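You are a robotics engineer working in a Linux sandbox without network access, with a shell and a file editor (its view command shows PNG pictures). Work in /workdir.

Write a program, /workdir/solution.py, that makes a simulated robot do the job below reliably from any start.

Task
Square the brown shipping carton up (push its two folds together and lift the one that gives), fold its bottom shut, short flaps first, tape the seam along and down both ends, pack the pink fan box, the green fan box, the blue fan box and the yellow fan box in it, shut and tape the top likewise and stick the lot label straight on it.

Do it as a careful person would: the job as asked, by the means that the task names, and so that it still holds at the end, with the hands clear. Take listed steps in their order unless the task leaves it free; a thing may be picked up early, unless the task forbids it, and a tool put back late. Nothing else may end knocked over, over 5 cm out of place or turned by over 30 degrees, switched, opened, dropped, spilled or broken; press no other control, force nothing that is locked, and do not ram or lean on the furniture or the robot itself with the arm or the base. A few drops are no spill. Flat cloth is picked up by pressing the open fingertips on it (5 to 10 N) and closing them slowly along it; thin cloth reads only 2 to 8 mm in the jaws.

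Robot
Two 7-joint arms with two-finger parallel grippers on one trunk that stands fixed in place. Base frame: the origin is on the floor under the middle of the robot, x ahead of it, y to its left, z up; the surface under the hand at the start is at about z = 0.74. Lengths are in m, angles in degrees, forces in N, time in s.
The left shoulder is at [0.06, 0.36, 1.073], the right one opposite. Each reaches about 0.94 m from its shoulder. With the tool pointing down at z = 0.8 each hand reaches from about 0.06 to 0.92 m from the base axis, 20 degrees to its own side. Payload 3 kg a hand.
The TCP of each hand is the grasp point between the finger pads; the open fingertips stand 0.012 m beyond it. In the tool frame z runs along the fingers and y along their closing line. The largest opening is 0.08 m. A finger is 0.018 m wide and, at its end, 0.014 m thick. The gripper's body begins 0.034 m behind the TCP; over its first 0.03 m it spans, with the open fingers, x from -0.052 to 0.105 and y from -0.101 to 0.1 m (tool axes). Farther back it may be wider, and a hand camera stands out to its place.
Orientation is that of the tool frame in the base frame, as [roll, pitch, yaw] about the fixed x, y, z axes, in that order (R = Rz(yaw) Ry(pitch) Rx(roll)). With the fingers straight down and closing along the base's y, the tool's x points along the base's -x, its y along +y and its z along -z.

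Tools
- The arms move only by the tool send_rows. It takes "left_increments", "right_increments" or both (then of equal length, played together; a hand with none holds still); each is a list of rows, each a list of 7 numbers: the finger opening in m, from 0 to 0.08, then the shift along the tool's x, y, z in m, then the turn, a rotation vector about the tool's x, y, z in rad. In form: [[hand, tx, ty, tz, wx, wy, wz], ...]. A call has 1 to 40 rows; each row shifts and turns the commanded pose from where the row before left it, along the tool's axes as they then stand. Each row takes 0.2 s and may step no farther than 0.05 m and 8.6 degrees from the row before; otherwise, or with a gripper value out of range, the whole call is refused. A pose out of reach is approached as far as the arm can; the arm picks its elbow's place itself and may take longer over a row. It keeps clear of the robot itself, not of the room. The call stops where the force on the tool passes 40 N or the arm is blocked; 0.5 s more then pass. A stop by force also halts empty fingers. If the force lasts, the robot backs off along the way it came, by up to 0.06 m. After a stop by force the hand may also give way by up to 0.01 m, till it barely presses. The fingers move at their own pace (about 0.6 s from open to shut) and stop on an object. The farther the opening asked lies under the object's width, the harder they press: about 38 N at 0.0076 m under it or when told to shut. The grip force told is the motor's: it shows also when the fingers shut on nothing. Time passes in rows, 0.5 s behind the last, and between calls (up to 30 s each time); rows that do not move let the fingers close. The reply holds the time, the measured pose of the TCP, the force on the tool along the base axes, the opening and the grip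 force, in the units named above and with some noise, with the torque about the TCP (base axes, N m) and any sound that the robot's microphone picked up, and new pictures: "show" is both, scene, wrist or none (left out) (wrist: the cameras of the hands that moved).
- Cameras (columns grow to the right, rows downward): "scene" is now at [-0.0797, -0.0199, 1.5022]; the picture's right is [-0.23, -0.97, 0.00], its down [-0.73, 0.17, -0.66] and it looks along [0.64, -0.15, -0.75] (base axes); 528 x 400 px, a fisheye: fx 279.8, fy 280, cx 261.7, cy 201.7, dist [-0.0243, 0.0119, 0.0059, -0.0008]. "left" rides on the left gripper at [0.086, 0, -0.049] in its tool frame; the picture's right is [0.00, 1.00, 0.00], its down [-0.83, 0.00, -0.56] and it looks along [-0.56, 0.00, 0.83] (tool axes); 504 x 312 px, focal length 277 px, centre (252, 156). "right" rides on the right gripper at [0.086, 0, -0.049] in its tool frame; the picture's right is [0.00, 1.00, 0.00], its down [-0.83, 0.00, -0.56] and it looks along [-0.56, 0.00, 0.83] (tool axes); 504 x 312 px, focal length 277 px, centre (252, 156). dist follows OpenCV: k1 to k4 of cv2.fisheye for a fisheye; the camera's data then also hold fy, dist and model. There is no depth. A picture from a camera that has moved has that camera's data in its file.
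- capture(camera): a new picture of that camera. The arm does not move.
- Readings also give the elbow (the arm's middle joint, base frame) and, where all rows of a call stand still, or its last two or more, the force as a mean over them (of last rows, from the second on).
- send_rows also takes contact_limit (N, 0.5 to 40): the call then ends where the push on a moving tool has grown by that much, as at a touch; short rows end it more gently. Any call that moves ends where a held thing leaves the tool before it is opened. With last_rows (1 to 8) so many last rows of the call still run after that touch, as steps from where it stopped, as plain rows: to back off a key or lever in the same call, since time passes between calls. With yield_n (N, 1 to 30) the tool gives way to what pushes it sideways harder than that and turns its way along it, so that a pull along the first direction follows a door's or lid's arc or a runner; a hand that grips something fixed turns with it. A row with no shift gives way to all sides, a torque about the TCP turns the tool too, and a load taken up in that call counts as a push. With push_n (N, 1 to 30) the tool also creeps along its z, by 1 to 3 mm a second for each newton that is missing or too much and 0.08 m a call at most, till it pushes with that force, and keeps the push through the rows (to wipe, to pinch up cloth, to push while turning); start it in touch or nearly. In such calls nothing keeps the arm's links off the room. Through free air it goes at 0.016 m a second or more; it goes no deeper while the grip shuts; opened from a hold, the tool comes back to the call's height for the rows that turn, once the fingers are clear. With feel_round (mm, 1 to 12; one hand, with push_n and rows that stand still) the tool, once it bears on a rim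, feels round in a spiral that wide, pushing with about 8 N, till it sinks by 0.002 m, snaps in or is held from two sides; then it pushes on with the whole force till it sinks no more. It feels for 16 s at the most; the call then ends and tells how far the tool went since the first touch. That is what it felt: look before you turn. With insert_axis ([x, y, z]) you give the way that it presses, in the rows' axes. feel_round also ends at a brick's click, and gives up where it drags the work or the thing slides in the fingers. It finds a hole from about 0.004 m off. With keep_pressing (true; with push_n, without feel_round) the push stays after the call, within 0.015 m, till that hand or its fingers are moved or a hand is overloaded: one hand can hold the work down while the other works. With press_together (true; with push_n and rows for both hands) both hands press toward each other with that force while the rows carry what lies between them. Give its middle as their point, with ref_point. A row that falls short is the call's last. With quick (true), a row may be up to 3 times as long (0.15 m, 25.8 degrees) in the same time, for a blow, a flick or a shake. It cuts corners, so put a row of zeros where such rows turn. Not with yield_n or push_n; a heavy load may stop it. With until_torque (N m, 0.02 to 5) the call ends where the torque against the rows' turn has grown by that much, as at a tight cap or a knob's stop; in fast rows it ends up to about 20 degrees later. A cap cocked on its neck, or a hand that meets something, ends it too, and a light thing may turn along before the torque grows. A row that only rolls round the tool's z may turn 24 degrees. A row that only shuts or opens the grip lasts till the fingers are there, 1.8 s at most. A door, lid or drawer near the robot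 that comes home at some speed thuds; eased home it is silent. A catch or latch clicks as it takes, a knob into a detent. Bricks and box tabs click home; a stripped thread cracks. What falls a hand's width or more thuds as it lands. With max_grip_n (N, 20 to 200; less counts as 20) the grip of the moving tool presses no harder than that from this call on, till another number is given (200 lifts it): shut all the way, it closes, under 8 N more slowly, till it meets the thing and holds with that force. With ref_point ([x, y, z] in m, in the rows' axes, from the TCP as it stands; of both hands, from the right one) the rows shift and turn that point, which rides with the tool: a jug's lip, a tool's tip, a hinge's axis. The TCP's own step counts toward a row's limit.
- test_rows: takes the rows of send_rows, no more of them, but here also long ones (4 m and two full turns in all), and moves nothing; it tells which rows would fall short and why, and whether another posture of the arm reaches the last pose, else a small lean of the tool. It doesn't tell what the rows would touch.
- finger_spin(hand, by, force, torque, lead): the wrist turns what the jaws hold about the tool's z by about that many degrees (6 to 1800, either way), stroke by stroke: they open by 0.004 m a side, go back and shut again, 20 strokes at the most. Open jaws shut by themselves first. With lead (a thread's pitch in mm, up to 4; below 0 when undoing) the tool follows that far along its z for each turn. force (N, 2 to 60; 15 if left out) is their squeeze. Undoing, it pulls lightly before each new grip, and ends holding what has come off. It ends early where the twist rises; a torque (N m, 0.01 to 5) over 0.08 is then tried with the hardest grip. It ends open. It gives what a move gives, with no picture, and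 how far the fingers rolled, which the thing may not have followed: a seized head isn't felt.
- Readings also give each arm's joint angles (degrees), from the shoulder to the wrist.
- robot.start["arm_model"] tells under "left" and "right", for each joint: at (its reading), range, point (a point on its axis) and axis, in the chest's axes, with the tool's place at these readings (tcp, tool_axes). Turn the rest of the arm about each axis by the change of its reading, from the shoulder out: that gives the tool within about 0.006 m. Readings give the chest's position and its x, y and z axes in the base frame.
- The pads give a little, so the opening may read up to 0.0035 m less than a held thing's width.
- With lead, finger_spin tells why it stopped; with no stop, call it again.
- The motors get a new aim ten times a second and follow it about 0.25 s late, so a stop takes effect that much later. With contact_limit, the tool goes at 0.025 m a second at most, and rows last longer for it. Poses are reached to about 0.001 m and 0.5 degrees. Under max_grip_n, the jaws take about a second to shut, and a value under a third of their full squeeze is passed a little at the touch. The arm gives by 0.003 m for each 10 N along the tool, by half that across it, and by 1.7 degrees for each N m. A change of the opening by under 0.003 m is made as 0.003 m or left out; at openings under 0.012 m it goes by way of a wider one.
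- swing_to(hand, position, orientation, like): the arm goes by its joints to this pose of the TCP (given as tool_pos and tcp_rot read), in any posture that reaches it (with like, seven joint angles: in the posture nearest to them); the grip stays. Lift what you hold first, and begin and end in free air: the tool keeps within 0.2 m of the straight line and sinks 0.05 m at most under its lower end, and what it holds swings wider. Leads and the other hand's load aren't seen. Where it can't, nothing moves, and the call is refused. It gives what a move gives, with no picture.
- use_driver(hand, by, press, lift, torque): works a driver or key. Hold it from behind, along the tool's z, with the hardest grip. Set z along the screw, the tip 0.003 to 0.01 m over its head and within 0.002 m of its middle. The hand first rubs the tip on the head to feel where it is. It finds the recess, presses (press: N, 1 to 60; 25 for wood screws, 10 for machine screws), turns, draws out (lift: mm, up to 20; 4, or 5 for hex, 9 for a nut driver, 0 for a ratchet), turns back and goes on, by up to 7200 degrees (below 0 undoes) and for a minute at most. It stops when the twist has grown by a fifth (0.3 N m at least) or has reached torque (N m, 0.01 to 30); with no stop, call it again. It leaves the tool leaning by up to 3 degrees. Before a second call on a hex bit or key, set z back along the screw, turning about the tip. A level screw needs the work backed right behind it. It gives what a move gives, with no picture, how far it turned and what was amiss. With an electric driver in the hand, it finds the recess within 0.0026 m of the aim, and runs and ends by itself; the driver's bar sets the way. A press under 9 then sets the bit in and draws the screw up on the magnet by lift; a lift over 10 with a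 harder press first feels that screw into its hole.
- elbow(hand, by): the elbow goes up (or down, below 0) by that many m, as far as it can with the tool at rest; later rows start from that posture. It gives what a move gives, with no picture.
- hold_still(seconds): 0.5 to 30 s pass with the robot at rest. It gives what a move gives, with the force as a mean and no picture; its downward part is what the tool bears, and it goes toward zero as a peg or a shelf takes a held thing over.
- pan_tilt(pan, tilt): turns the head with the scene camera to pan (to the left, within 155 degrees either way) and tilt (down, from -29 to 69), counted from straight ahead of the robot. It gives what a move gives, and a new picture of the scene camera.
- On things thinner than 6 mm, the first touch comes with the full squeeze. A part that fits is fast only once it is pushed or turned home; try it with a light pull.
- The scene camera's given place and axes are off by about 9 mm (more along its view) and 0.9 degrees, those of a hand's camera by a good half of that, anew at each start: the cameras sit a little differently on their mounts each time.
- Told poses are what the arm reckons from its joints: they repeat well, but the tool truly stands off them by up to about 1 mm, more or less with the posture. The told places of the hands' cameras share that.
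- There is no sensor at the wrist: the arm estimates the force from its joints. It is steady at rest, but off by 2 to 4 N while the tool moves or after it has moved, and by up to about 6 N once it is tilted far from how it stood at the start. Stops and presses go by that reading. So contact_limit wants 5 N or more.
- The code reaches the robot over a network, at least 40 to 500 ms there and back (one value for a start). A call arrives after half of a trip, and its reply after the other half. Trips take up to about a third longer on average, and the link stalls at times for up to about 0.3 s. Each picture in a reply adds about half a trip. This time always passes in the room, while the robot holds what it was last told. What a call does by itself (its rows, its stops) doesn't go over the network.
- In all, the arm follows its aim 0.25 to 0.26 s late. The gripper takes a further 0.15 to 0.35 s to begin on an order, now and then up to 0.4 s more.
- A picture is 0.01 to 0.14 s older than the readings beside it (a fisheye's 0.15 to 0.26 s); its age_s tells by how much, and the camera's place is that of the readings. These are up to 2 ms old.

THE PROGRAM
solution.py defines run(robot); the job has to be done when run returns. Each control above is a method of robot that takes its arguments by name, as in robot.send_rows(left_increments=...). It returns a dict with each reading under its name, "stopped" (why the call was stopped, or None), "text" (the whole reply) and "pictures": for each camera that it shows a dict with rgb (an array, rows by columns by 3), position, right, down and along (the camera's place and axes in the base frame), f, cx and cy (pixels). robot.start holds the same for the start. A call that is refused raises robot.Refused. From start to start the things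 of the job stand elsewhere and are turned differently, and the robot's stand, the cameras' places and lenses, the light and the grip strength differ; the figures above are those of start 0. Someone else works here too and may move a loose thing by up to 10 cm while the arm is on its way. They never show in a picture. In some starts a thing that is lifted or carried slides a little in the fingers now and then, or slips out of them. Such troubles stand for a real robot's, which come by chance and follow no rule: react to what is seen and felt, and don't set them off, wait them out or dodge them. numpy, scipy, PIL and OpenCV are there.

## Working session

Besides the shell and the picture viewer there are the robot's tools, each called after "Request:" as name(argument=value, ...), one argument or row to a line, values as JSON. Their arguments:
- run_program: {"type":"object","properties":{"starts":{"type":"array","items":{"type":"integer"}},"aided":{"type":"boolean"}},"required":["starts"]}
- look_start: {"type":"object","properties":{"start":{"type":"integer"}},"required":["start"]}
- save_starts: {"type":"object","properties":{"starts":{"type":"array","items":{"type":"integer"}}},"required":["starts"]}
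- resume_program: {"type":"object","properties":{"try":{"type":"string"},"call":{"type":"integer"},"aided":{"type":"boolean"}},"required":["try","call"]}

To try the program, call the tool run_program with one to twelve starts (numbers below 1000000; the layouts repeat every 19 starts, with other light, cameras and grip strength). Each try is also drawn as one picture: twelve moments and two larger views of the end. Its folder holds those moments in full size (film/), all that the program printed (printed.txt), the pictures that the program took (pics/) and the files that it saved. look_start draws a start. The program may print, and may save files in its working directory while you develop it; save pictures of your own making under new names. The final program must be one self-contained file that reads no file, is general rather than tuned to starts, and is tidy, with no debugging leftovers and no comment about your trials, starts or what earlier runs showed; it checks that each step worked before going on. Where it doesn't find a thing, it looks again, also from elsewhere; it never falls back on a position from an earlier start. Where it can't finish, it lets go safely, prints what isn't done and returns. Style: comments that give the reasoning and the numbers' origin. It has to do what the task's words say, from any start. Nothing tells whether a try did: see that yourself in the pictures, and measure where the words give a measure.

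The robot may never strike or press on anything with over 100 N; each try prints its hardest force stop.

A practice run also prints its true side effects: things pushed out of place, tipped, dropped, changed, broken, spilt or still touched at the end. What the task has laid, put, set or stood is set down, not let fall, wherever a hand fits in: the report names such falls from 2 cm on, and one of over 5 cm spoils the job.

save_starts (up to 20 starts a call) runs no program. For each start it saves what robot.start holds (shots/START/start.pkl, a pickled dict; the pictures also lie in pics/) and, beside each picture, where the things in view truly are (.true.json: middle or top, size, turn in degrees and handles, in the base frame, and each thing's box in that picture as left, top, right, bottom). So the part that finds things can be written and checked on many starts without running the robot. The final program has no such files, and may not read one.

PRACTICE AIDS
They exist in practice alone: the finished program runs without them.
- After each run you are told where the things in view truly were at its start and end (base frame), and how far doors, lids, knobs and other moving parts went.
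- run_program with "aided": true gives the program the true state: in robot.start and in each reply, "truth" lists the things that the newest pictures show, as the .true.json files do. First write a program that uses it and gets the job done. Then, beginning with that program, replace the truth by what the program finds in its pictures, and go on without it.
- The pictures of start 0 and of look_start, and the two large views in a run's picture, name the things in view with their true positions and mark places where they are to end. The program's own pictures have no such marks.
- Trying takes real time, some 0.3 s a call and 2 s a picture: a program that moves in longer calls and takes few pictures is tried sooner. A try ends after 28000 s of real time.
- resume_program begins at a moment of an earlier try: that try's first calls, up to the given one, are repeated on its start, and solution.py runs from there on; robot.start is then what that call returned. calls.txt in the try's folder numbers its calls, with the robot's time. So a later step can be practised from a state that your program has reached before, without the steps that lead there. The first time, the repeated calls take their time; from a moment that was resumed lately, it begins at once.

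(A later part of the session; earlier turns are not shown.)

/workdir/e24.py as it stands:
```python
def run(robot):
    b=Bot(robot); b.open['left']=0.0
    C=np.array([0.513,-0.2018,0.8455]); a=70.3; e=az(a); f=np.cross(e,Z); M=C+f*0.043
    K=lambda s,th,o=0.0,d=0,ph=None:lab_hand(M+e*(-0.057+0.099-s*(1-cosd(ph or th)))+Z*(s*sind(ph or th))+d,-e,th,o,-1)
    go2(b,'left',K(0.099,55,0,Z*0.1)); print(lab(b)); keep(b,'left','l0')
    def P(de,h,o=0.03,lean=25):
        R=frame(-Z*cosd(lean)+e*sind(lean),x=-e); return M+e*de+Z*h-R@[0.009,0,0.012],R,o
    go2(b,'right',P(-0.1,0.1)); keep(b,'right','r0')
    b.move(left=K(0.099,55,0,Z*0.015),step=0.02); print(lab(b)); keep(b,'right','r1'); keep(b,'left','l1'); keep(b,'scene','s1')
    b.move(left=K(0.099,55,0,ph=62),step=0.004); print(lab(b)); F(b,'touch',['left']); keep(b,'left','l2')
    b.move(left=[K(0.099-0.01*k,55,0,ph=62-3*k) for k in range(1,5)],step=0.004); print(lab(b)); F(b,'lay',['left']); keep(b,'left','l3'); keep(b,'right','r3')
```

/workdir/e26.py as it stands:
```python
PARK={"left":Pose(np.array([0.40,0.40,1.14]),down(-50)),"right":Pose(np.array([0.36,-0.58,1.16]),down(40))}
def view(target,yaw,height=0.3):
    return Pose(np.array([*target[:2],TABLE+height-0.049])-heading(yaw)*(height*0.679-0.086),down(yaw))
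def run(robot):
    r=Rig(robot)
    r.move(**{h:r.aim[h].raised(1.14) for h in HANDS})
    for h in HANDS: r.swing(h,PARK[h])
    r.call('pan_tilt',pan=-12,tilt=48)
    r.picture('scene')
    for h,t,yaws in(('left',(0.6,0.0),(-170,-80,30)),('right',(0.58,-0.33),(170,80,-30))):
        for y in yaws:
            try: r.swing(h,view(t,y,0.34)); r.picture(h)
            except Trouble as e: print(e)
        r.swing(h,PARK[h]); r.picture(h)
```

View /workdir/v/a.png

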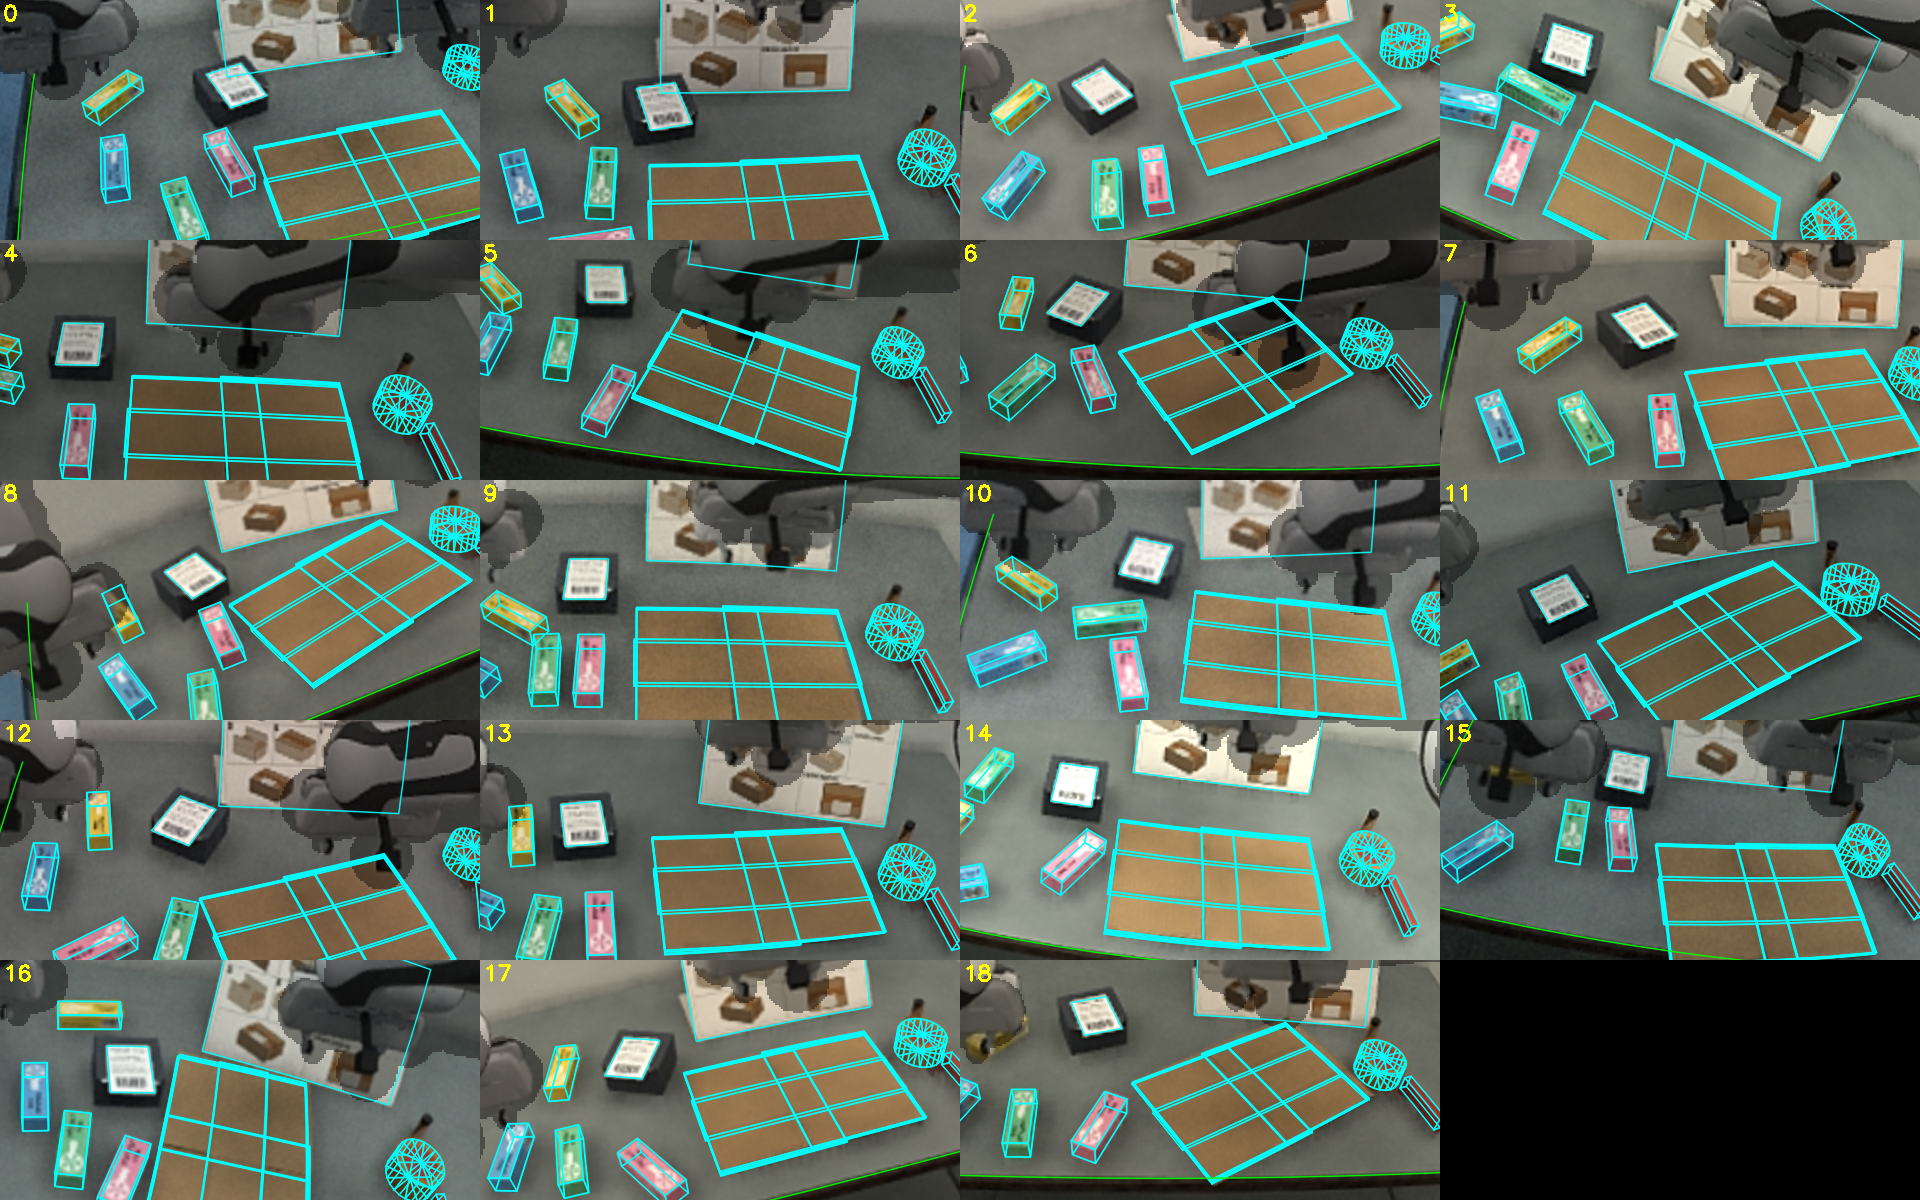

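```bash
cd /workdir; ls; ls src; wc -l src/*.py lib*.py e1.py e14.py e15.py e16.py e17.py e21.py e22.py e23.py e24.py e25.py e26.py; cat mk.sh; cat src/a_base.py src/b_vision.py
```

```text
L.py
S.py
aik.py
col.py
dbg.py
e1.py
e10.py
e11.py
e12.py
e13.py
e14.py
e15.py
e16.py
e17.py
e18.py
e19.py
e2.py
e20.py
e21.py
e22.py
e23.py
e24.py
e25.py
e26.py
e2_turn.py
e3.py
e4.py
e5.py
e6.py
e7.py
e8.py
e9.py
edge.py
k1.py
k10.py
k11.py
k12.py
k13.py
k14.py
k15.py
k16.py
k17.py
k18.py
k2.py
k3.py
k4.py
k5.py
k6.py
k7.py
k8.py
k9.py
kin.py
last.sh
lay.py
lay0.pkl
lib0.py
lib1.py
lib2.py
lib3.py
lib4.py
lib5.py
mk.sh
mont.py
off.py
pics
runs
shots
solution.py
src
start0
tile.py
v
viz.py
a_base.py
b_vision.py
c_rig.py
d_things.py
  169 src/a_base.py
  217 src/b_vision.py
  109 src/c_rig.py
  126 src/d_things.py
   88 lib0.py
   29 lib1.py
   17 lib2.py
  186 lib3.py
   35 lib4.py
   50 lib5.py
   34 e1.py
   12 e14.py
   15 e15.py
   14 e16.py
   19 e17.py
   31 e21.py
   15 e22.py
   20 e23.py
   11 e24.py
   17 e25.py
   14 e26.py
 1228 total
#!/bin/bash
cd /workdir; cat src/[a-z]_*.py > S.py
"""Make up a flat shipping carton, pack four fan boxes in it, tape it shut and label it.

Words used throughout: a `spot` is (x, y, heading in degrees) of a thing on the table. For the carton,
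e is the direction of its seam (towards the robot's left end), f points across it away from the robot.
Lengths are in m, angles in degrees, forces in N.
"""
import itertools
import math
from typing import NamedTuple

import cv2
import numpy as np
from scipy.optimize import least_squares
from scipy.spatial.transform import Rotation

X, Y, Z = np.eye(3)
TABLE = 0.74
HANDS = ("left", "right")
SIDE = {"left": 1, "right": -1}


class Trouble(Exception):
    """A step did not come out as it should."""


# ---------------------------------------------------------------- geometry

def sind(angle):
    return math.sin(math.radians(angle))


def cosd(angle):
    return math.cos(math.radians(angle))


def wrap(angle, period=360):
    return (angle + period / 2) % period - period / 2


def unit(v):
    return v / np.linalg.norm(v)


def heading(angle):
    return np.array([cosd(angle), sind(angle), 0.0])


def bearing(v):
    return math.degrees(math.atan2(v[1], v[0]))


def rot(axis, angle):
    return Rotation.from_rotvec(np.asarray(axis) * math.radians(angle)).as_matrix()


def frame(z, x):
    """Tool orientation with the fingers along z and the camera on the side of x."""
    x = unit(x - z * (x @ z))
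    return np.column_stack([x, np.cross(z, x), z])


def down(yaw):
    """Fingers straight down; the hand's camera then looks ahead along this heading."""
    return frame(-Z, -heading(yaw))


def axes(spot, height=0.0):
    """A spot's point at a height, and its directions e and f."""
    return np.array([spot[0], spot[1], height]), heading(spot[2]), heading(spot[2] - 90)


def place(points, spot):
    """Points of a thing's own frame (x along its heading) in the base frame."""
    return np.asarray(points) @ rot(Z, spot[2]).T + [spot[0], spot[1], 0]


def grid(spot, along, across, height):
    """Points at all pairs of distances along a spot's heading and to its left."""
    u, v = np.meshgrid(along, across, indexing="ij")
    return place(np.stack([u, v, np.full(u.shape, height)], -1), spot)


def cuboid(low, high):
    """The six faces of a box between two corners, as quads."""
    corners = np.array(list(itertools.product(*zip(low, high))))
    return corners[[[0, 1, 3, 2], [4, 5, 7, 6], [0, 1, 5, 4], [2, 3, 7, 6], [0, 2, 6, 4], [1, 3, 7, 5]]]


def drum(x, y, radius, low, high):
    """An upright cylinder, as quads."""
    rim = [(x + radius * cosd(a), y + radius * sind(a)) for a in range(0, 361, 15)]
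    sides = [[(*p, low), (*q, low), (*q, high), (*p, high)] for p, q in zip(rim, rim[1:])]
    caps = [[(x, y, z)] + [(*p, z) for p in rim[i:i + 3]] for i in range(0, 24, 2) for z in (low, high)]
    return np.array(sides + caps)


# ---------------------------------------------------------------- the arms' kinematics
# Link lengths as read from robot.start["arm_model"]. The left arm's readings mirror the right arm's.

SHOULDER = {hand: np.array([0.06, 0.36 * SIDE[hand], 1.073]) for hand in HANDS}
UPPER_ARM, ELBOW_OFFSET, FOREARM, WRIST_OFFSET, TOOL_LENGTH = 0.316, 0.0825, 0.384, 0.088, 0.207
# The elbow's lower limit is raised to 40: the arm is straight at about 27 and has no reserve left there.
LIMITS = np.array([[-164, 164], [-99, 99], [-164, 164], [40, 174], [-164, 164], [-33, 179], [-209, 119]])


def arm_spheres(hand, joints, opening):
    """Centres and radii of spheres that cover an arm: what it hides from a camera."""
    R, frames = np.eye(3), []
    for i, angle in enumerate(joints):
        R = R @ (rot(Y, angle) if i % 2 else rot(Z, -SIDE[hand] * angle))
        frames.append(R)
    shoulder = SHOULDER[hand]
    elbow = shoulder + frames[2] @ [ELBOW_OFFSET, 0, UPPER_ARM]
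    wrist = elbow + frames[3] @ [-ELBOW_OFFSET, 0, FOREARM]
    tcp = wrist + frames[5] @ [-WRIST_OFFSET, 0, TOOL_LENGTH]
    spheres = [(shoulder - Z * d, 0.095) for d in (0, 0.08, 0.16, 0.24, 0.32)]
    spheres += [(shoulder + frames[2][:, 2] * d, 0.085) for d in (0.08, 0.16, 0.24)] + [(elbow, 0.1)]
    spheres += [(wrist - frames[3][:, 2] * d, 0.08) for d in (0.36, 0.29, 0.22, 0.15, 0.08, 0)]
    spheres += [(wrist + frames[4] @ [0, 0.07, -d], 0.06) for d in (0, 0.07, 0.14)]
    spheres += [(tcp - R[:, 2] * d, 0.062) for d in (0.26, 0.21, 0.16, 0.11)]
    spheres += [(tcp + R @ [0, y, -0.065], 0.045) for y in (-0.075, -0.04, 0, 0.04, 0.075)]
    spheres += [(tcp + R @ [0.08, 0, -0.055], 0.04)]
    spheres += [(tcp + R @ [0, s * (opening / 2 + r - 0.007), z], r)
                for s in (1, -1) for z, r in ((0.003, 0.015), (-0.01, 0.017), (-0.025, 0.02))]
    return spheres


def posture(hand, position, R):
    """The best joint angles for a tool pose and their least distance from a limit, or (None, -1).

    The last joint is swept through its range; the other six then follow in closed form.
    """
    def dot(a, b):
        return (a * b).sum(-1, keepdims=True)

    sign = -SIDE[hand]
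    l1, l2 = math.hypot(UPPER_ARM, ELBOW_OFFSET), math.hypot(FOREARM, ELBOW_OFFSET)
    bend1, bend2 = math.atan2(ELBOW_OFFSET, UPPER_ARM), math.atan2(ELBOW_OFFSET, FOREARM)
    j7 = np.radians(np.tile(np.arange(-207, 119, 3.0), 2))[:, None]
    branch = np.repeat([1, -1], len(j7) // 2)[:, None]
    x6 = np.cos(j7) * R[:, 0] - sign * np.sin(j7) * R[:, 1]
    y6 = np.cross(R[:, 2], x6)
    reach = position - TOOL_LENGTH * R[:, 2] + WRIST_OFFSET * x6 - SHOULDER[hand]
    length = np.sqrt(dot(reach, reach))
    reach = reach / length
    with np.errstate(invalid="ignore", divide="ignore"):
        j4 = np.pi - np.arccos((l1 ** 2 + l2 ** 2 - length ** 2) / (2 * l1 * l2)) + bend1 + bend2
        slope = np.arccos((l2 ** 2 + length ** 2 - l1 ** 2) / (2 * l2 * length)) + bend2
        across = y6 - reach * dot(y6, reach)
        size = np.sqrt(dot(across, across))
        share = dot(reach, y6) / np.tan(slope) / size
        to_elbow = (share * across + branch * np.sqrt(1 - share ** 2) * np.cross(reach, across)) / size
    z4, y4 = np.cos(slope) * reach - np.sin(slope) * to_elbow, np.cross(to_elbow, reach)
    x4 = np.cross(y4, z4)
    z3 = np.cos(j4) * z4 - np.sin(j4) * x4
    j1, j2 = np.arctan2(z3[:, 1:2], z3[:, :1]), np.arccos(np.clip(z3[:, 2:], -1, 1))
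    j3 = np.arctan2(y4[:, 2:], -np.cross(y4, z3)[:, 2:])
    j5, j6 = np.arctan2(-dot(y6, x4), dot(y6, y4)), np.arctan2(-dot(z4, x6), dot(z4, R[:, 2]))
    back = np.pi * (abs(j1) > np.pi / 2)
    q = np.degrees(np.hstack([sign * wrap(j1 + back, 2 * np.pi), np.cos(back) * j2, sign * wrap(j3 + back, 2 * np.pi),
                              j4, sign * j5, j6, j7]))
    margin = np.minimum(q - LIMITS[:, 0], LIMITS[:, 1] - q).min(1)
    swivel = np.degrees(np.arcsin(np.minimum(abs(y4[:, 2]), 1)))
    good = np.flatnonzero((margin > 0) & (to_elbow[:, 2] > 0) & (swivel < 55))
    if not len(good):
        return None, -1
    # An upright elbow keeps the arms apart and off the work; nearness to a limit weighs three times as much.
    best = good[np.argmin(swivel[good] + 3 * np.maximum(0, 30 - margin[good]))]
    return q[best], margin[best]


# ---------------------------------------------------------------- pictures
# Hue, its tolerance and the least saturation of each colour, after the grey table has been made neutral.

COLOURS = {"card": (28, 10, 0.25), "gun": (15, 23, 0.62), "pink": (-18, 12, 0.2), "green": (139, 25, 0.18),
           "blue": (-152, 20, 0.22), "yellow": (49, 9, 0.33)}


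def brightness_and_chroma(rgb):
    r, g, b = np.moveaxis(rgb, -1, 0)
    return (r + g + b) / 3, (r - (g + b) / 2) + 0.866j * (g - b)


class Camera:
    """What is learned about a camera: its colour cast and how it really sits on its mount."""

    def __init__(self, name):
        self.cast = None
        self.error = np.zeros(6)  # shift (m) and rotation vector (rad), in the camera's own axes
        self.spread = np.repeat([0.009, 0.016] if name == "scene" else [0.005, 0.009], 3)


class Picture:
    def __init__(self, camera, data, spheres=()):
        self.camera, self.data = camera, data
        self.told_axes = Rotation.from_matrix(np.column_stack([data["right"], data["down"], data["along"]]))
        rgb = cv2.GaussianBlur(data["rgb"].astype(np.float32), (0, 0), 0.7)
        bright, chroma = brightness_and_chroma(rgb)
        grey = (abs(chroma) < 0.2 * bright) & (bright > 40) & (bright < 230)
        if camera.cast is None:
            camera.cast = np.median(rgb[grey] / bright[grey][:, None], 0)
        self.bright, self.chroma = brightness_and_chroma(rgb / camera.cast)
        self.clear = np.ones(bright.shape, np.uint8)
        self.hide(spheres)
        # Light and dark are judged against the table within the arms' reach.
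        ahead = grid((0, 0, 0), np.arange(0.5, 0.76, 0.01), np.arange(-0.6, 0.26, 0.01), TABLE)
        levels = self.sample(bright, ahead)[self.sample(grey * self.clear, ahead) > 0.99]
        self.grey_level = float(np.median(levels if len(levels) > 100 else bright))

    def pose(self):
        error = self.camera.error
        return (self.data["position"] + self.told_axes.apply(error[:3]),
                (self.told_axes * Rotation.from_rotvec(error[3:])).as_matrix())

    def project(self, points):
        position, R = self.pose()
        x, y, z = np.moveaxis((points - position) @ R, -1, 0)
        d = self.data
        if d.get("model") == "fisheye":
            radius = np.maximum(np.hypot(x, y), 1e-9)
            angle = np.arctan2(radius, z)
            scale = angle * np.polyval([*d["dist"][::-1], 1], angle ** 2) / radius
        else:
            scale = 1 / np.maximum(z, 0.005)
        return np.stack([d["cx"] + d["f"] * x * scale, d["cy"] + d.get("fy", d["f"]) * y * scale], -1)

    def hide(self, spheres):
        position, R = self.pose()
        for centre, radius in spheres:
            distance, depth = np.linalg.norm(centre - position), (centre - position) @ R[:, 2]
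            if distance > 1.5 * radius and depth > 0.3 * distance:
                sight = frame(unit(centre - position), Z + 0.3 * X)
                rim = centre + radius * np.array([heading(a) for a in range(0, 360, 30)]) @ sight.T
                cv2.fillConvexPoly(self.clear, np.int32(self.project(rim)), 0)

    def mask(self, colour):
        if colour in COLOURS:
            hue, tolerance, saturation = COLOURS[colour]
            turned = self.chroma * np.exp(-1j * math.radians(hue))
            return (abs(np.angle(turned, deg=True)) < tolerance) & (turned.real > saturation * self.bright + 2)
        low, high = {"dark": (0, 0.55), "table": (0.6, 1.4), "white": (1.5, 99)}[colour]
        level = self.bright / self.grey_level
        return (level > low) & (level < high) & (abs(self.chroma) < 0.2 * self.bright + 12 * (colour == "dark"))

    def signal(self, colour):
        """How much of a colour a pixel holds. It is linear in the pixel, so a blurred edge lies at half height."""
        if colour == "white":
            return self.bright
        hue, tolerance, _ = COLOURS[colour]
        turned = self.chroma * np.exp(-1j * math.radians(hue))
        off_hue = np.maximum(abs(turned.imag) - sind(tolerance) * turned.real, 0)
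        return np.maximum(turned.real - 4 * off_hue, 0)

    def silhouette(self, quads):
        rims = quads[:, :, None] + (np.roll(quads, -1, 1) - quads)[:, :, None] * np.arange(3)[:, None] / 3
        image = np.zeros(self.clear.shape, np.uint8)
        for rim in np.int32(np.round(self.project(rims.reshape(len(quads), -1, 3)) * 8)):
            cv2.fillPoly(image, [rim], 1, shift=3)
        return image

    def sample(self, image, points):
        return pixels(image, self.project(points))


def pixels(image, uv):
    flat = np.float32(uv).reshape(-1, uv.shape[-2], 2)
    return cv2.remap(np.float32(image), flat, None, cv2.INTER_LINEAR).reshape(uv.shape[:-1])


# ---------------------------------------------------------------- fitting shapes to pictures

class Thing:
    """A shape of known size: `shape(values)` gives its quads. The first three values are mostly its spot."""

    def __init__(self, colour, shape, values=(0, 0, 0), spread=(0.05, 0.05, 20)):
        self.colour, self.shape = colour, shape
        self.values, self.spread = np.array(values, float), np.array(spread, float)
        self.match, self.evidence = 0.0, 0

    @property
    def spot(self):
        return self.values[:3].copy()

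    def quads(self):
        return self.shape(self.values)


def outline(thing, picture, reach):
    """Looks for the thing's edge across its modelled outline, up to `reach` (m) to either side.

    Gives the number of outline points in view, and for those where an edge was found: their place in the model
    (corner, next corner, share of the way), the outward direction and the edge's pixel.
    """
    corners = thing.quads()
    first = np.arange(corners.size // 3)
    second = np.roll(first.reshape(-1, 4), -1, 1).ravel()
    silhouette, corners = picture.silhouette(corners), corners.reshape(-1, 3)
    _, once = np.unique(np.round(corners[first] + corners[second], 5), axis=0, return_index=True)
    counts = np.ceil(np.linalg.norm(corners[first] - corners[second], axis=1)[once] / 0.008).astype(int)
    first, second = np.repeat(first[once], counts), np.repeat(second[once], counts)
    share = np.concatenate([(np.arange(n) + 0.5) / n for n in counts if n])[:, None]
    points = corners[first] * (1 - share) + corners[second] * share
    uv = picture.project(points)
    along = picture.project(points + 0.01 * (corners[second] - corners[first])) - uv
    normal = along[:, ::-1] * [1, -1] / (np.linalg.norm(along, axis=1, keepdims=True) + 1e-9)
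    sides = pixels(silhouette, uv[:, None] + normal[:, None] * [[-1.8], [1.8]])
    normal *= np.sign(sides[:, :1] - sides[:, 1:])
    in_view = pixels(picture.clear, uv[:, None] + normal[:, None] * [[-4], [4]]).min(1) > 0.99
    keep = np.flatnonzero((abs(sides[:, 0] - sides[:, 1]) > 0.9) & in_view)
    if not len(keep):
        return 0, None
    span = max(2.0, reach * picture.data["f"] / np.linalg.norm(points[keep].mean(0) - picture.data["position"]))
    steps = np.arange(-math.ceil(span) - 3, math.ceil(span) + 3.1, 0.5)
    line = uv[keep, None] + normal[keep, None] * steps[:, None]
    profile = pixels(picture.signal(thing.colour), line)
    inside, outside = profile[:, :-12], profile[:, 12:]
    is_edge = ((pixels(picture.mask(thing.colour), line)[:, 2:-10] > 0.5) & (pixels(picture.clear, line)[:, 12:] > 0.99)
               & (outside < (0.75 if thing.colour == "white" else 0.4) * inside))
    strength = (profile[:, 4:-8] - profile[:, 8:-4]) * is_edge * (1 - 0.5 * (steps[6:-6] / steps[-1]) ** 2)
    best = strength.argmax(1)
    found = (strength.max(1) > 3) & (best > 0) & (best < strength.shape[1] - 1)
    # The edge is the centroid of the fall within 2.5 pixels of its steepest place.
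    window = best[:, None] + np.arange(1, 12)
    fall = np.maximum(-np.diff(np.take_along_axis(profile, window, 1)), 0) ** 2 + 1e-9
    offset = ((steps[window[:, :-1]] + 0.25) * fall).sum(1) / fall.sum(1)
    seen, keep = len(keep), keep[found]
    edge = uv[keep] + normal[keep] * offset[found, None]
    return seen, (first[keep], second[keep], share[keep], normal[keep], edge)


def fit(things, pictures, reaches=(0.02, 0.008, 0.004), cameras=()):
    """Moves the things, and the given cameras on their mounts, till the outlines lie on the pictures' edges.

    Afterwards a thing's `match` is the share of its outline in view that lies on an edge.
    """
    parts = [thing.values for thing in things] + [camera.error for camera in cameras]
    spread = np.concatenate([owner.spread for owner in (*things, *cameras)])
    expected = np.concatenate([thing.values for thing in things] + [np.zeros(6) for _ in cameras])

    def misses(thing, views):
        corners, result = thing.quads().reshape(-1, 3), [np.zeros(0)]
        for picture, (_, edges) in zip(pictures, views):
            if edges:
                first, second, share, normal, edge = edges
                uv = picture.project(corners[first] * (1 - share) + corners[second] * share)
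                result.append(((uv - edge) * normal).sum(1))
        return np.concatenate(result)

    def residuals(scaled, scale):
        values = expected + scaled * spread
        for part, new in zip(parts, np.split(values, np.cumsum([len(part) for part in parts])[:-1])):
            part[:] = new
        miss = np.concatenate([misses(thing, views) for thing, views in zip(things, outlines)])
        return np.concatenate([np.sign(miss) * np.sqrt(np.log1p((miss / scale) ** 2)) * scale, scaled])

    for reach in reaches:
        outlines = [[outline(thing, picture, reach) for picture in pictures] for thing in things]
        scale = max(0.7, 150 * reach)  # pixels beyond which an edge is taken for a stray one
        start = (np.concatenate(parts) - expected) / spread
        residuals(least_squares(residuals, start, args=(scale,), max_nfev=12, ftol=1e-4).x, scale)
    for thing, views in zip(things, outlines):
        thing.evidence = int((abs(misses(thing, views)) < 1.5).sum())
        thing.match = thing.evidence / max(1, sum(seen for seen, _ in views))


def search(thing, picture, guesses, steps=(0.02, 0.02, 10), mask=None, within=1):
    """From the best of some guesses, climbs to the values whose silhouette covers most of the thing's colour."""
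    mask = picture.mask(thing.colour) if mask is None else mask
    gain = np.where(mask, 1, -0.6).astype(np.float32) * (picture.clear * within)

    def score(values):
        return cv2.sumElems(cv2.copyTo(gain, picture.silhouette(thing.shape(values))))[0]

    def completed(guess):
        return np.concatenate([guess, thing.values[len(guess):]])

    best = max((completed(guess) for guess in guesses), key=score)
    moves = np.eye(len(best))[:len(steps)] * np.array(steps)[:, None]
    for size in (1, 0.5, 0.25):
        for _ in range(12):
            better = max([best, *(best + moves * size), *(best - moves * size)], key=score)
            if better is best:
                break
            best = better
    thing.values[:] = best
    return score(best)
```

```bash
cd /workdir; cat src/c_rig.py src/d_things.py dbg.py off.py e26.py
```

```text
# ---------------------------------------------------------------- moving the robot

class Pose(NamedTuple):
    """A hand's place, orientation and opening; an opening of None stays as it is."""
    position: np.ndarray
    R: np.ndarray
    opening: float = None

    def moved(self, shift):
        return self._replace(position=self.position + shift)

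    def raised(self, z):
        return self.moved(Z * (z - self.position[2]))

    def opened(self, opening):
        return self._replace(opening=opening)


def tip_at(point, R, opening, x=0.0, y=0.0):
    """The pose that puts a point (x, y) of the plane of the fingertips at `point`."""
    return Pose(point - R @ [x, y, 0.012], R, opening)


class Rig:
    """The robot's calls, in terms of poses in the base frame."""

    def __init__(self, robot):
        self.robot, self.readings = robot, dict(robot.start)
        self.aim = {hand: self.pose(hand) for hand in HANDS}
        self.cameras = {name: Camera(name) for name in ("scene", *HANDS)}

    def call(self, control, **arguments):
        reply = getattr(self.robot, control)(**arguments)
        self.readings.update(reply)
        return reply

    def pose(self, hand):
        R = Rotation.from_euler("xyz", self.readings[hand + "_tcp_rot"], degrees=True).as_matrix()
        return Pose(np.array(self.readings[hand + "_tool_pos"]), R, min(0.08, max(0.0, self.opening(hand))))

    def opening(self, hand):
        return self.readings[hand + "_opening"]

    def joints(self, hand):
        return np.array(self.readings[hand + "_joint angles"])

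    def force(self, hand):
        return np.array(self.readings[hand + "_contact_force"])

    def wait(self, seconds):
        self.call("hold_still", seconds=seconds)

    def move(self, left=None, right=None, step=0.04, turn=7.5, **options):
        """Straight moves through poses, both hands' in step, by at most `step` m and `turn` degrees a row."""
        paths = {hand: [path] if isinstance(path, Pose) else list(path)
                 for hand, path in zip(HANDS, (left, right)) if path is not None}
        aim, rows = {hand: self.aim[hand] for hand in paths}, {hand: [] for hand in paths}
        for i in range(max(map(len, paths.values()))):
            goals = {hand: path[min(i, len(path) - 1)] for hand, path in paths.items()}
            shift = {hand: goal.position - aim[hand].position for hand, goal in goals.items()}
            spin = {hand: Rotation.from_matrix(aim[hand].R.T @ goal.R).as_rotvec() for hand, goal in goals.items()}
            count = math.ceil(max(0.5, *(np.linalg.norm(v) / step - 1e-6 for v in shift.values()),
                                  *(math.degrees(np.linalg.norm(v)) / turn - 1e-6 for v in spin.values())))
            for hand, goal in goals.items():
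                goal = goal.opened(aim[hand].opening) if goal.opening is None else goal
                for k in range(count):
                    R = aim[hand].R @ Rotation.from_rotvec(spin[hand] * k / count).as_matrix()
                    rows[hand].append([float(v) for v in (goal.opening, *(shift[hand] @ R / count), *(spin[hand] / count))])
                aim[hand] = goal
        for first in range(0, max(map(len, rows.values())), 40):
            reply = self.call("send_rows", **{hand + "_increments": rows[hand][first:first + 40] for hand in rows}, **options)
            stop = reply["stopped"] or next((key for key in reply if "out of reach" in key), None)
            if stop:
                for hand in paths:
                    self.aim[hand] = self.pose(hand).opened(rows[hand][first][0])
                raise Trouble(f"a move ended early: {stop}")
        self.aim.update(aim)

    def swing(self, hand, pose):
        """Goes through free air to a pose, in the arm's best posture for it. The opening stays."""
        def go(position, R, joints):
            angles = Rotation.from_matrix(R).as_euler("xyz", degrees=True)
            reply = self.call("swing_to", hand=hand, position=position.tolist(), orientation=angles.tolist(), like=joints.tolist())
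            self.aim[hand] = self.pose(hand).opened(self.aim[hand].opening)
            if reply["stopped"]:
                raise Trouble(f"the {hand} arm was stopped: {reply['stopped']}")

        joints, _ = posture(hand, pose.position, pose.R)
        if joints is None:
            raise Trouble(f"the {hand} arm cannot reach {pose.position.round(2)}")
        try:
            go(pose.position, pose.R, joints)
        except self.robot.Refused:
            # A wide change of the wrist strays too far from the straight line: stop half way, fingers down.
            ends = np.array([self.pose(hand).position, pose.position])
            middle = np.append(ends.mean(0)[:2], ends[:, 2].max() + 0.03)
            between = [(down(yaw), posture(hand, middle, down(yaw))[0]) for yaw in range(0, 360, 15)]
            between = [(R, q) for R, q in between if q is not None]
            if not between:
                raise Trouble(f"the {hand} arm finds no way to {pose.position.round(2)}")
            go(middle, *min(between, key=lambda way: abs(way[1] - (joints + self.joints(hand)) / 2).sum()))
            go(pose.position, pose.R, joints)

    def picture(self, name):
        data = self.call("capture", camera=name)["pictures"][name]
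        spheres = [sphere for hand in HANDS for sphere in arm_spheres(hand, self.joints(hand), self.opening(hand))]
        return Picture(self.cameras[name], data, spheres)


# ---------------------------------------------------------------- the things' shapes (measured sizes)

TABLE_WIDTH = 1.24
HALF_LENGTH, HALF_WIDTH = 0.1238, 0.0885  # of the made-up carton, outside
HALF_WALL, FLAP, BOARD = 0.0505, 0.0865, 0.0035
FLAT_HALF_LENGTH, FLAT_HALF_WIDTH = 0.206, 0.1365
CREASE = 0.035  # the upper layer's middle crease lies this far from the flat carton's middle, towards e
BOX_HALF = np.array([0.065, 0.0225, 0.019])
BOX_COLOURS = ("pink", "green", "blue", "yellow")
LABEL_HALF, LABEL_Z = np.array([0.057, 0.038]), 0.815

FLAT_CARTON = np.concatenate([
    cuboid((-FLAT_HALF_LENGTH, -HALF_WALL, TABLE), (FLAT_HALF_LENGTH, HALF_WALL, TABLE + 0.009)),
    cuboid((-CREASE, -FLAT_HALF_WIDTH, TABLE), (0.202, FLAT_HALF_WIDTH, TABLE + BOARD)),
    cuboid((-0.202, -0.1335, TABLE + 0.004), (0.202, 0.1335, TABLE + 0.009)),
    cuboid((-0.202, -FLAT_HALF_WIDTH, TABLE + 0.0095), (CREASE, FLAT_HALF_WIDTH, TABLE + 0.013))])
FAN_BOX = cuboid(-BOX_HALF, BOX_HALF) + Z * (TABLE + BOX_HALF[2])
# The label's heading runs from its loose end to the back of the feeder.
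LABEL = cuboid((*-LABEL_HALF, LABEL_Z), (*LABEL_HALF, LABEL_Z))[4:5]
FEEDER = cuboid((-0.028, -0.06, TABLE), (0.085, 0.06, LABEL_Z))
# The leaflet's board leans back from its foot.
LEAFLET = np.array([[(0, -0.21, TABLE), (0, 0.21, TABLE), (0.13, 0.21, 1.005), (0.13, -0.21, 1.005)]])
# The gun lies on its side, heading from handle to nose; its frame's origin is its middle, GUN_Z high.
ROLL = np.array([0.036, 0.0105, 0])
GUN = np.concatenate([cuboid((-0.152, -0.0258, -0.015), (-0.028, -0.0062, 0.015)), drum(*ROLL[:2], 0.054, -0.024, 0.024)])
GUN_Z = 0.769


def lying(colour, quads):
    return Thing(colour, lambda spot: place(quads, spot))


# ---------------------------------------------------------------- finding them on the table

def find_table(picture):
    """The table's near left corner and its heading away from the robot.

    In front, the grey top ends in a dark band; on the left it ends where anything else begins.
    """
    top, dark = picture.mask("table") * picture.clear, (picture.bright < 0.5 * picture.grey_level) * picture.clear
    offsets = np.arange(0.15, 0.7, 0.002)

    def front(angle):
        points = grid((0, 0, angle), offsets, np.arange(-0.7, 0.3, 0.01), TABLE)
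        both = picture.sample(top, points)[6:] * picture.sample(dark, points)[:-6]
        return np.convolve(both.sum(1), np.ones(5) / 5, "same")

    scores = {angle: front(angle) for angle in np.arange(-15, 15.1, 0.5)}
    angle = max(scores, key=lambda a: scores[a].max())
    if scores[angle].max() < 20:
        raise Trouble("the table's edge was not found")
    near = offsets[scores[angle].argmax() + 3]
    share = picture.sample(top, grid((0, 0, angle), near + np.arange(0.03, 0.4, 0.01), offsets, TABLE)).mean(0)
    left = offsets[np.cumsum(share - 0.3).argmax()]
    return np.array([*place([near, left, 0], (0, 0, angle))[:2], angle])


def find(thing, picture, table, area, height, headings, depth=0.6):
    """Searches the table for a thing, starting at each patch of its colour that has about its `area` (m^2)."""
    cell = 0.004
    along, across = np.arange(0, depth, cell), np.arange(-TABLE_WIDTH, -0.005, cell)
    top = grid(table, along, across, TABLE)
    on_table = np.zeros_like(picture.clear)
    cv2.fillPoly(on_table, [np.int32(picture.project(np.concatenate([top[0], top[:, -1], top[-1, ::-1], top[::-1, 0]])))], 1)
    points = grid(table, along, across, height)
    patches = np.uint8(picture.sample(picture.mask(thing.colour) * picture.clear * on_table, points) > 0.5)
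    patches = cv2.morphologyEx(patches, cv2.MORPH_CLOSE, np.ones((3, 3), np.uint8))
    count, labels, stats, _ = cv2.connectedComponentsWithStats(patches)
    middles = [points[labels == i].mean(0)[:2] for i in range(1, count) if stats[i, cv2.CC_STAT_AREA] * cell ** 2 > 0.2 * area]
    if not middles:
        raise Trouble(f"nothing {thing.colour} was found on the table")
    search(thing, picture, [(*middle, angle) for middle in middles for angle in headings], within=on_table)
    return thing


def find_box(colour, picture, table):
    return find(lying(colour, FAN_BOX), picture, table, 0.008, 0.77, range(0, 180, 20))


def find_gun(picture, table):
    """The roll alone does not tell the heading, so the search starts all round it."""
    gun = find(lying("gun", GUN + Z * GUN_Z), picture, table, 0.012, GUN_Z, range(0, 360, 30))
    roll = place(ROLL, gun.spot)
    search(gun, picture, [(*(roll - rot(Z, a) @ ROLL)[:2], a) for a in range(0, 360, 6)], steps=(0.01, 0.01, 4))
    gun.values[2] = wrap(gun.values[2])
    return gun


def find_label(picture, table):
    """The white label is told from other white things by the dark feeder that it lies on."""
    inner = np.array([*place([0.05, -0.03, 0], table)[:2], table[2]])
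    feeder = find(lying("dark", FEEDER), picture, inner, 0.012, 0.79, range(0, 360, 30), depth=0.5)
    label = lying("white", LABEL)
    middle = place([0.03, 0, 0], feeder.spot)
    near = np.zeros_like(picture.clear)
    cv2.fillConvexPoly(near, np.int32(picture.project(middle + Z * LABEL_Z + [heading(a) * 0.11 for a in range(0, 360, 20)])), 1)
    guesses = [(middle[0] + dx, middle[1], angle) for dx in (-0.03, 0) for angle in range(-90, 90, 12)]
    search(label, picture, guesses, steps=(0.01, 0.01, 8), within=near)
    label.values[2] = wrap(label.values[2], 180)  # a feeder offers the loose end to the worker
    return label


def find_leaflet(picture, table):
    leaflet = lying("white", LEAFLET)
    board = cv2.morphologyEx(np.uint8(picture.mask("white")), cv2.MORPH_CLOSE, np.ones((11, 11), np.uint8))
    guesses = grid(table, np.arange(0.3, 0.6, 0.05), np.arange(-1.1, -0.1, 0.06), 0).reshape(-1, 3) + [0, 0, table[2]]
    search(leaflet, picture, guesses, steps=(0.02, 0.02, 4), mask=board)
    return leaflet


def find_flat_carton(picture, table):
    return find(lying("card", FLAT_CARTON), picture, table, 0.11, 0.75, range(0, 180, 15), depth=0.45)


def crease_side(spot, pictures):
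    """+1 if the dark crease on top of the flat carton lies on the side of its heading, else -1."""
    contrast = {1: 0.0, -1: 0.0}
    for picture, side in itertools.product(pictures, contrast):
        points = grid(spot, side * CREASE + np.arange(-0.014, 0.0141, 0.001), np.arange(-0.12, 0.12, 0.005), 0.753)
        seen = picture.sample(picture.clear * picture.mask("card"), points[[0, -1]]).min(0) > 0.9
        if seen.sum() > 10:
            profile = picture.sample(picture.bright, points)[:, seen].mean(1)
            contrast[side] += 1 - profile.min() / np.median(profile)
    return max(contrast, key=contrast.get)


# ---- development only
import pickle, os
np.set_printoptions(precision=4, suppress=True, linewidth=200)
_pic = Rig.picture
_n = [0]
def _picture(self, name):
    p = _pic(self, name)
    R = self.readings
    tag = f"p{_n[0]:03d}_{name}"; _n[0] += 1
    pickle.dump(dict(name=name, data=p.data, joints={h: self.joints(h) for h in HANDS}, opening={h: self.opening(h) for h in HANDS},
                     pose={h: tuple(self.pose(h)) for h in HANDS}, truth=R.get('truth'), clock=R['clock']), open(tag + '.pkl', 'wb'))
    p.tag = tag
    return p
Rig.picture = _picture
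from S import *
import pickle,glob,json
np.set_printoptions(precision=4, suppress=True, linewidth=200)
def start_pics(s):
    st=pickle.load(open(f'/workdir/shots/{s}/start.pkl','rb'))
    sp=[q for h in HANDS for q in arm_spheres(h,st[h+'_joint angles'],0.08)]
    return {n:Picture(Camera(n),d,sp) for n,d in st['pictures'].items()}
def run_pics(d,cams=None,sel='*'):
    cams=cams or {n:Camera(n) for n in('scene','left','right')}; out=[]
    for f in sorted(glob.glob(f'{d}/p{sel}_*.pkl')):
        k=pickle.load(open(f,'rb')); sp=[q for h in HANDS for q in arm_spheres(h,k['joints'][h],k['opening'][h])]
        p=Picture(cams[k['name']],k['data'],sp); p.k=k; p.tag=f.split('/')[-1][:-4]; t=k['truth'] or []
        p.truth={x['name']:x for x in (t['things'] if isinstance(t,dict) else t)}; out.append(p)
    return out,cams
def draw(p,things,sc=2,extra=(),crop=None,edges=True):
    im=cv2.resize(p.data['rgb'][:,:,::-1],None,fx=sc,fy=sc,interpolation=cv2.INTER_CUBIC)
    cl=cv2.resize(p.clear,None,fx=sc,fy=sc,interpolation=cv2.INTER_NEAREST); im[cl==0]=im[cl==0]*0.6
    T=lambda uv:np.int32(((uv+0.5)*sc-0.5)*8)
    for t in things:
        for q in t.quads():
            r=(q[:,None]+(np.roll(q,-1,0)-q)[:,None]*np.arange(4)[:,None]/4).reshape(-1,3); cv2.polylines(im,[T(p.project(r))],True,(255,255,0),1,cv2.LINE_AA,3)
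        if edges and t.colour!='dark':
            n,E=outline(t,p,0.006)
            if E:
                for uv in E[4]: cv2.circle(im,tuple(int(v) for v in T(uv)),8,(0,0,255),-1,cv2.LINE_AA,3)
    for P in extra: cv2.polylines(im,[T(p.project(P))],False,(0,255,0),1,cv2.LINE_AA,3)
    if crop: im=im[int(crop[1]*sc):int(crop[3]*sc),int(crop[0]*sc):int(crop[2]*sc)]
    cv2.putText(im,getattr(p,'tag',''),(3,14),0,0.5,(0,255,255),1)
    return im
def mont(ims,cols,out='/workdir/v/a.png'):
    H=max(i.shape[0] for i in ims);W=max(i.shape[1] for i in ims); rows=-(-len(ims)//cols); M=np.zeros((rows*H,cols*W,3),np.uint8)
    for k,i in enumerate(ims): M[k//cols*H:k//cols*H+i.shape[0],k%cols*W:k%cols*W+i.shape[1]]=i
    cv2.imwrite(out,M)
PARK={"left":Pose(np.array([0.40,0.40,1.14]),down(-50)),"right":Pose(np.array([0.36,-0.58,1.16]),down(40))}
def view(target,yaw,height=0.3):
    return Pose(np.array([*target[:2],TABLE+height-0.049])-heading(yaw)*(height*0.679-0.086),down(yaw))
def run(robot):
    r=Rig(robot)
    r.move(**{h:r.aim[h].raised(1.14) for h in HANDS})
    for h in HANDS: r.swing(h,PARK[h])
    r.call('pan_tilt',pan=-12,tilt=48)
    r.picture('scene')
    for h,t,yaws in(('left',(0.6,0.0),(-170,-80,30)),('right',(0.58,-0.33),(170,80,-30))):
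        for y in yaws:
            try: r.swing(h,view(t,y,0.34)); r.picture(h)
            except Trouble as e: print(e)
        r.swing(h,PARK[h]); r.picture(h)
```

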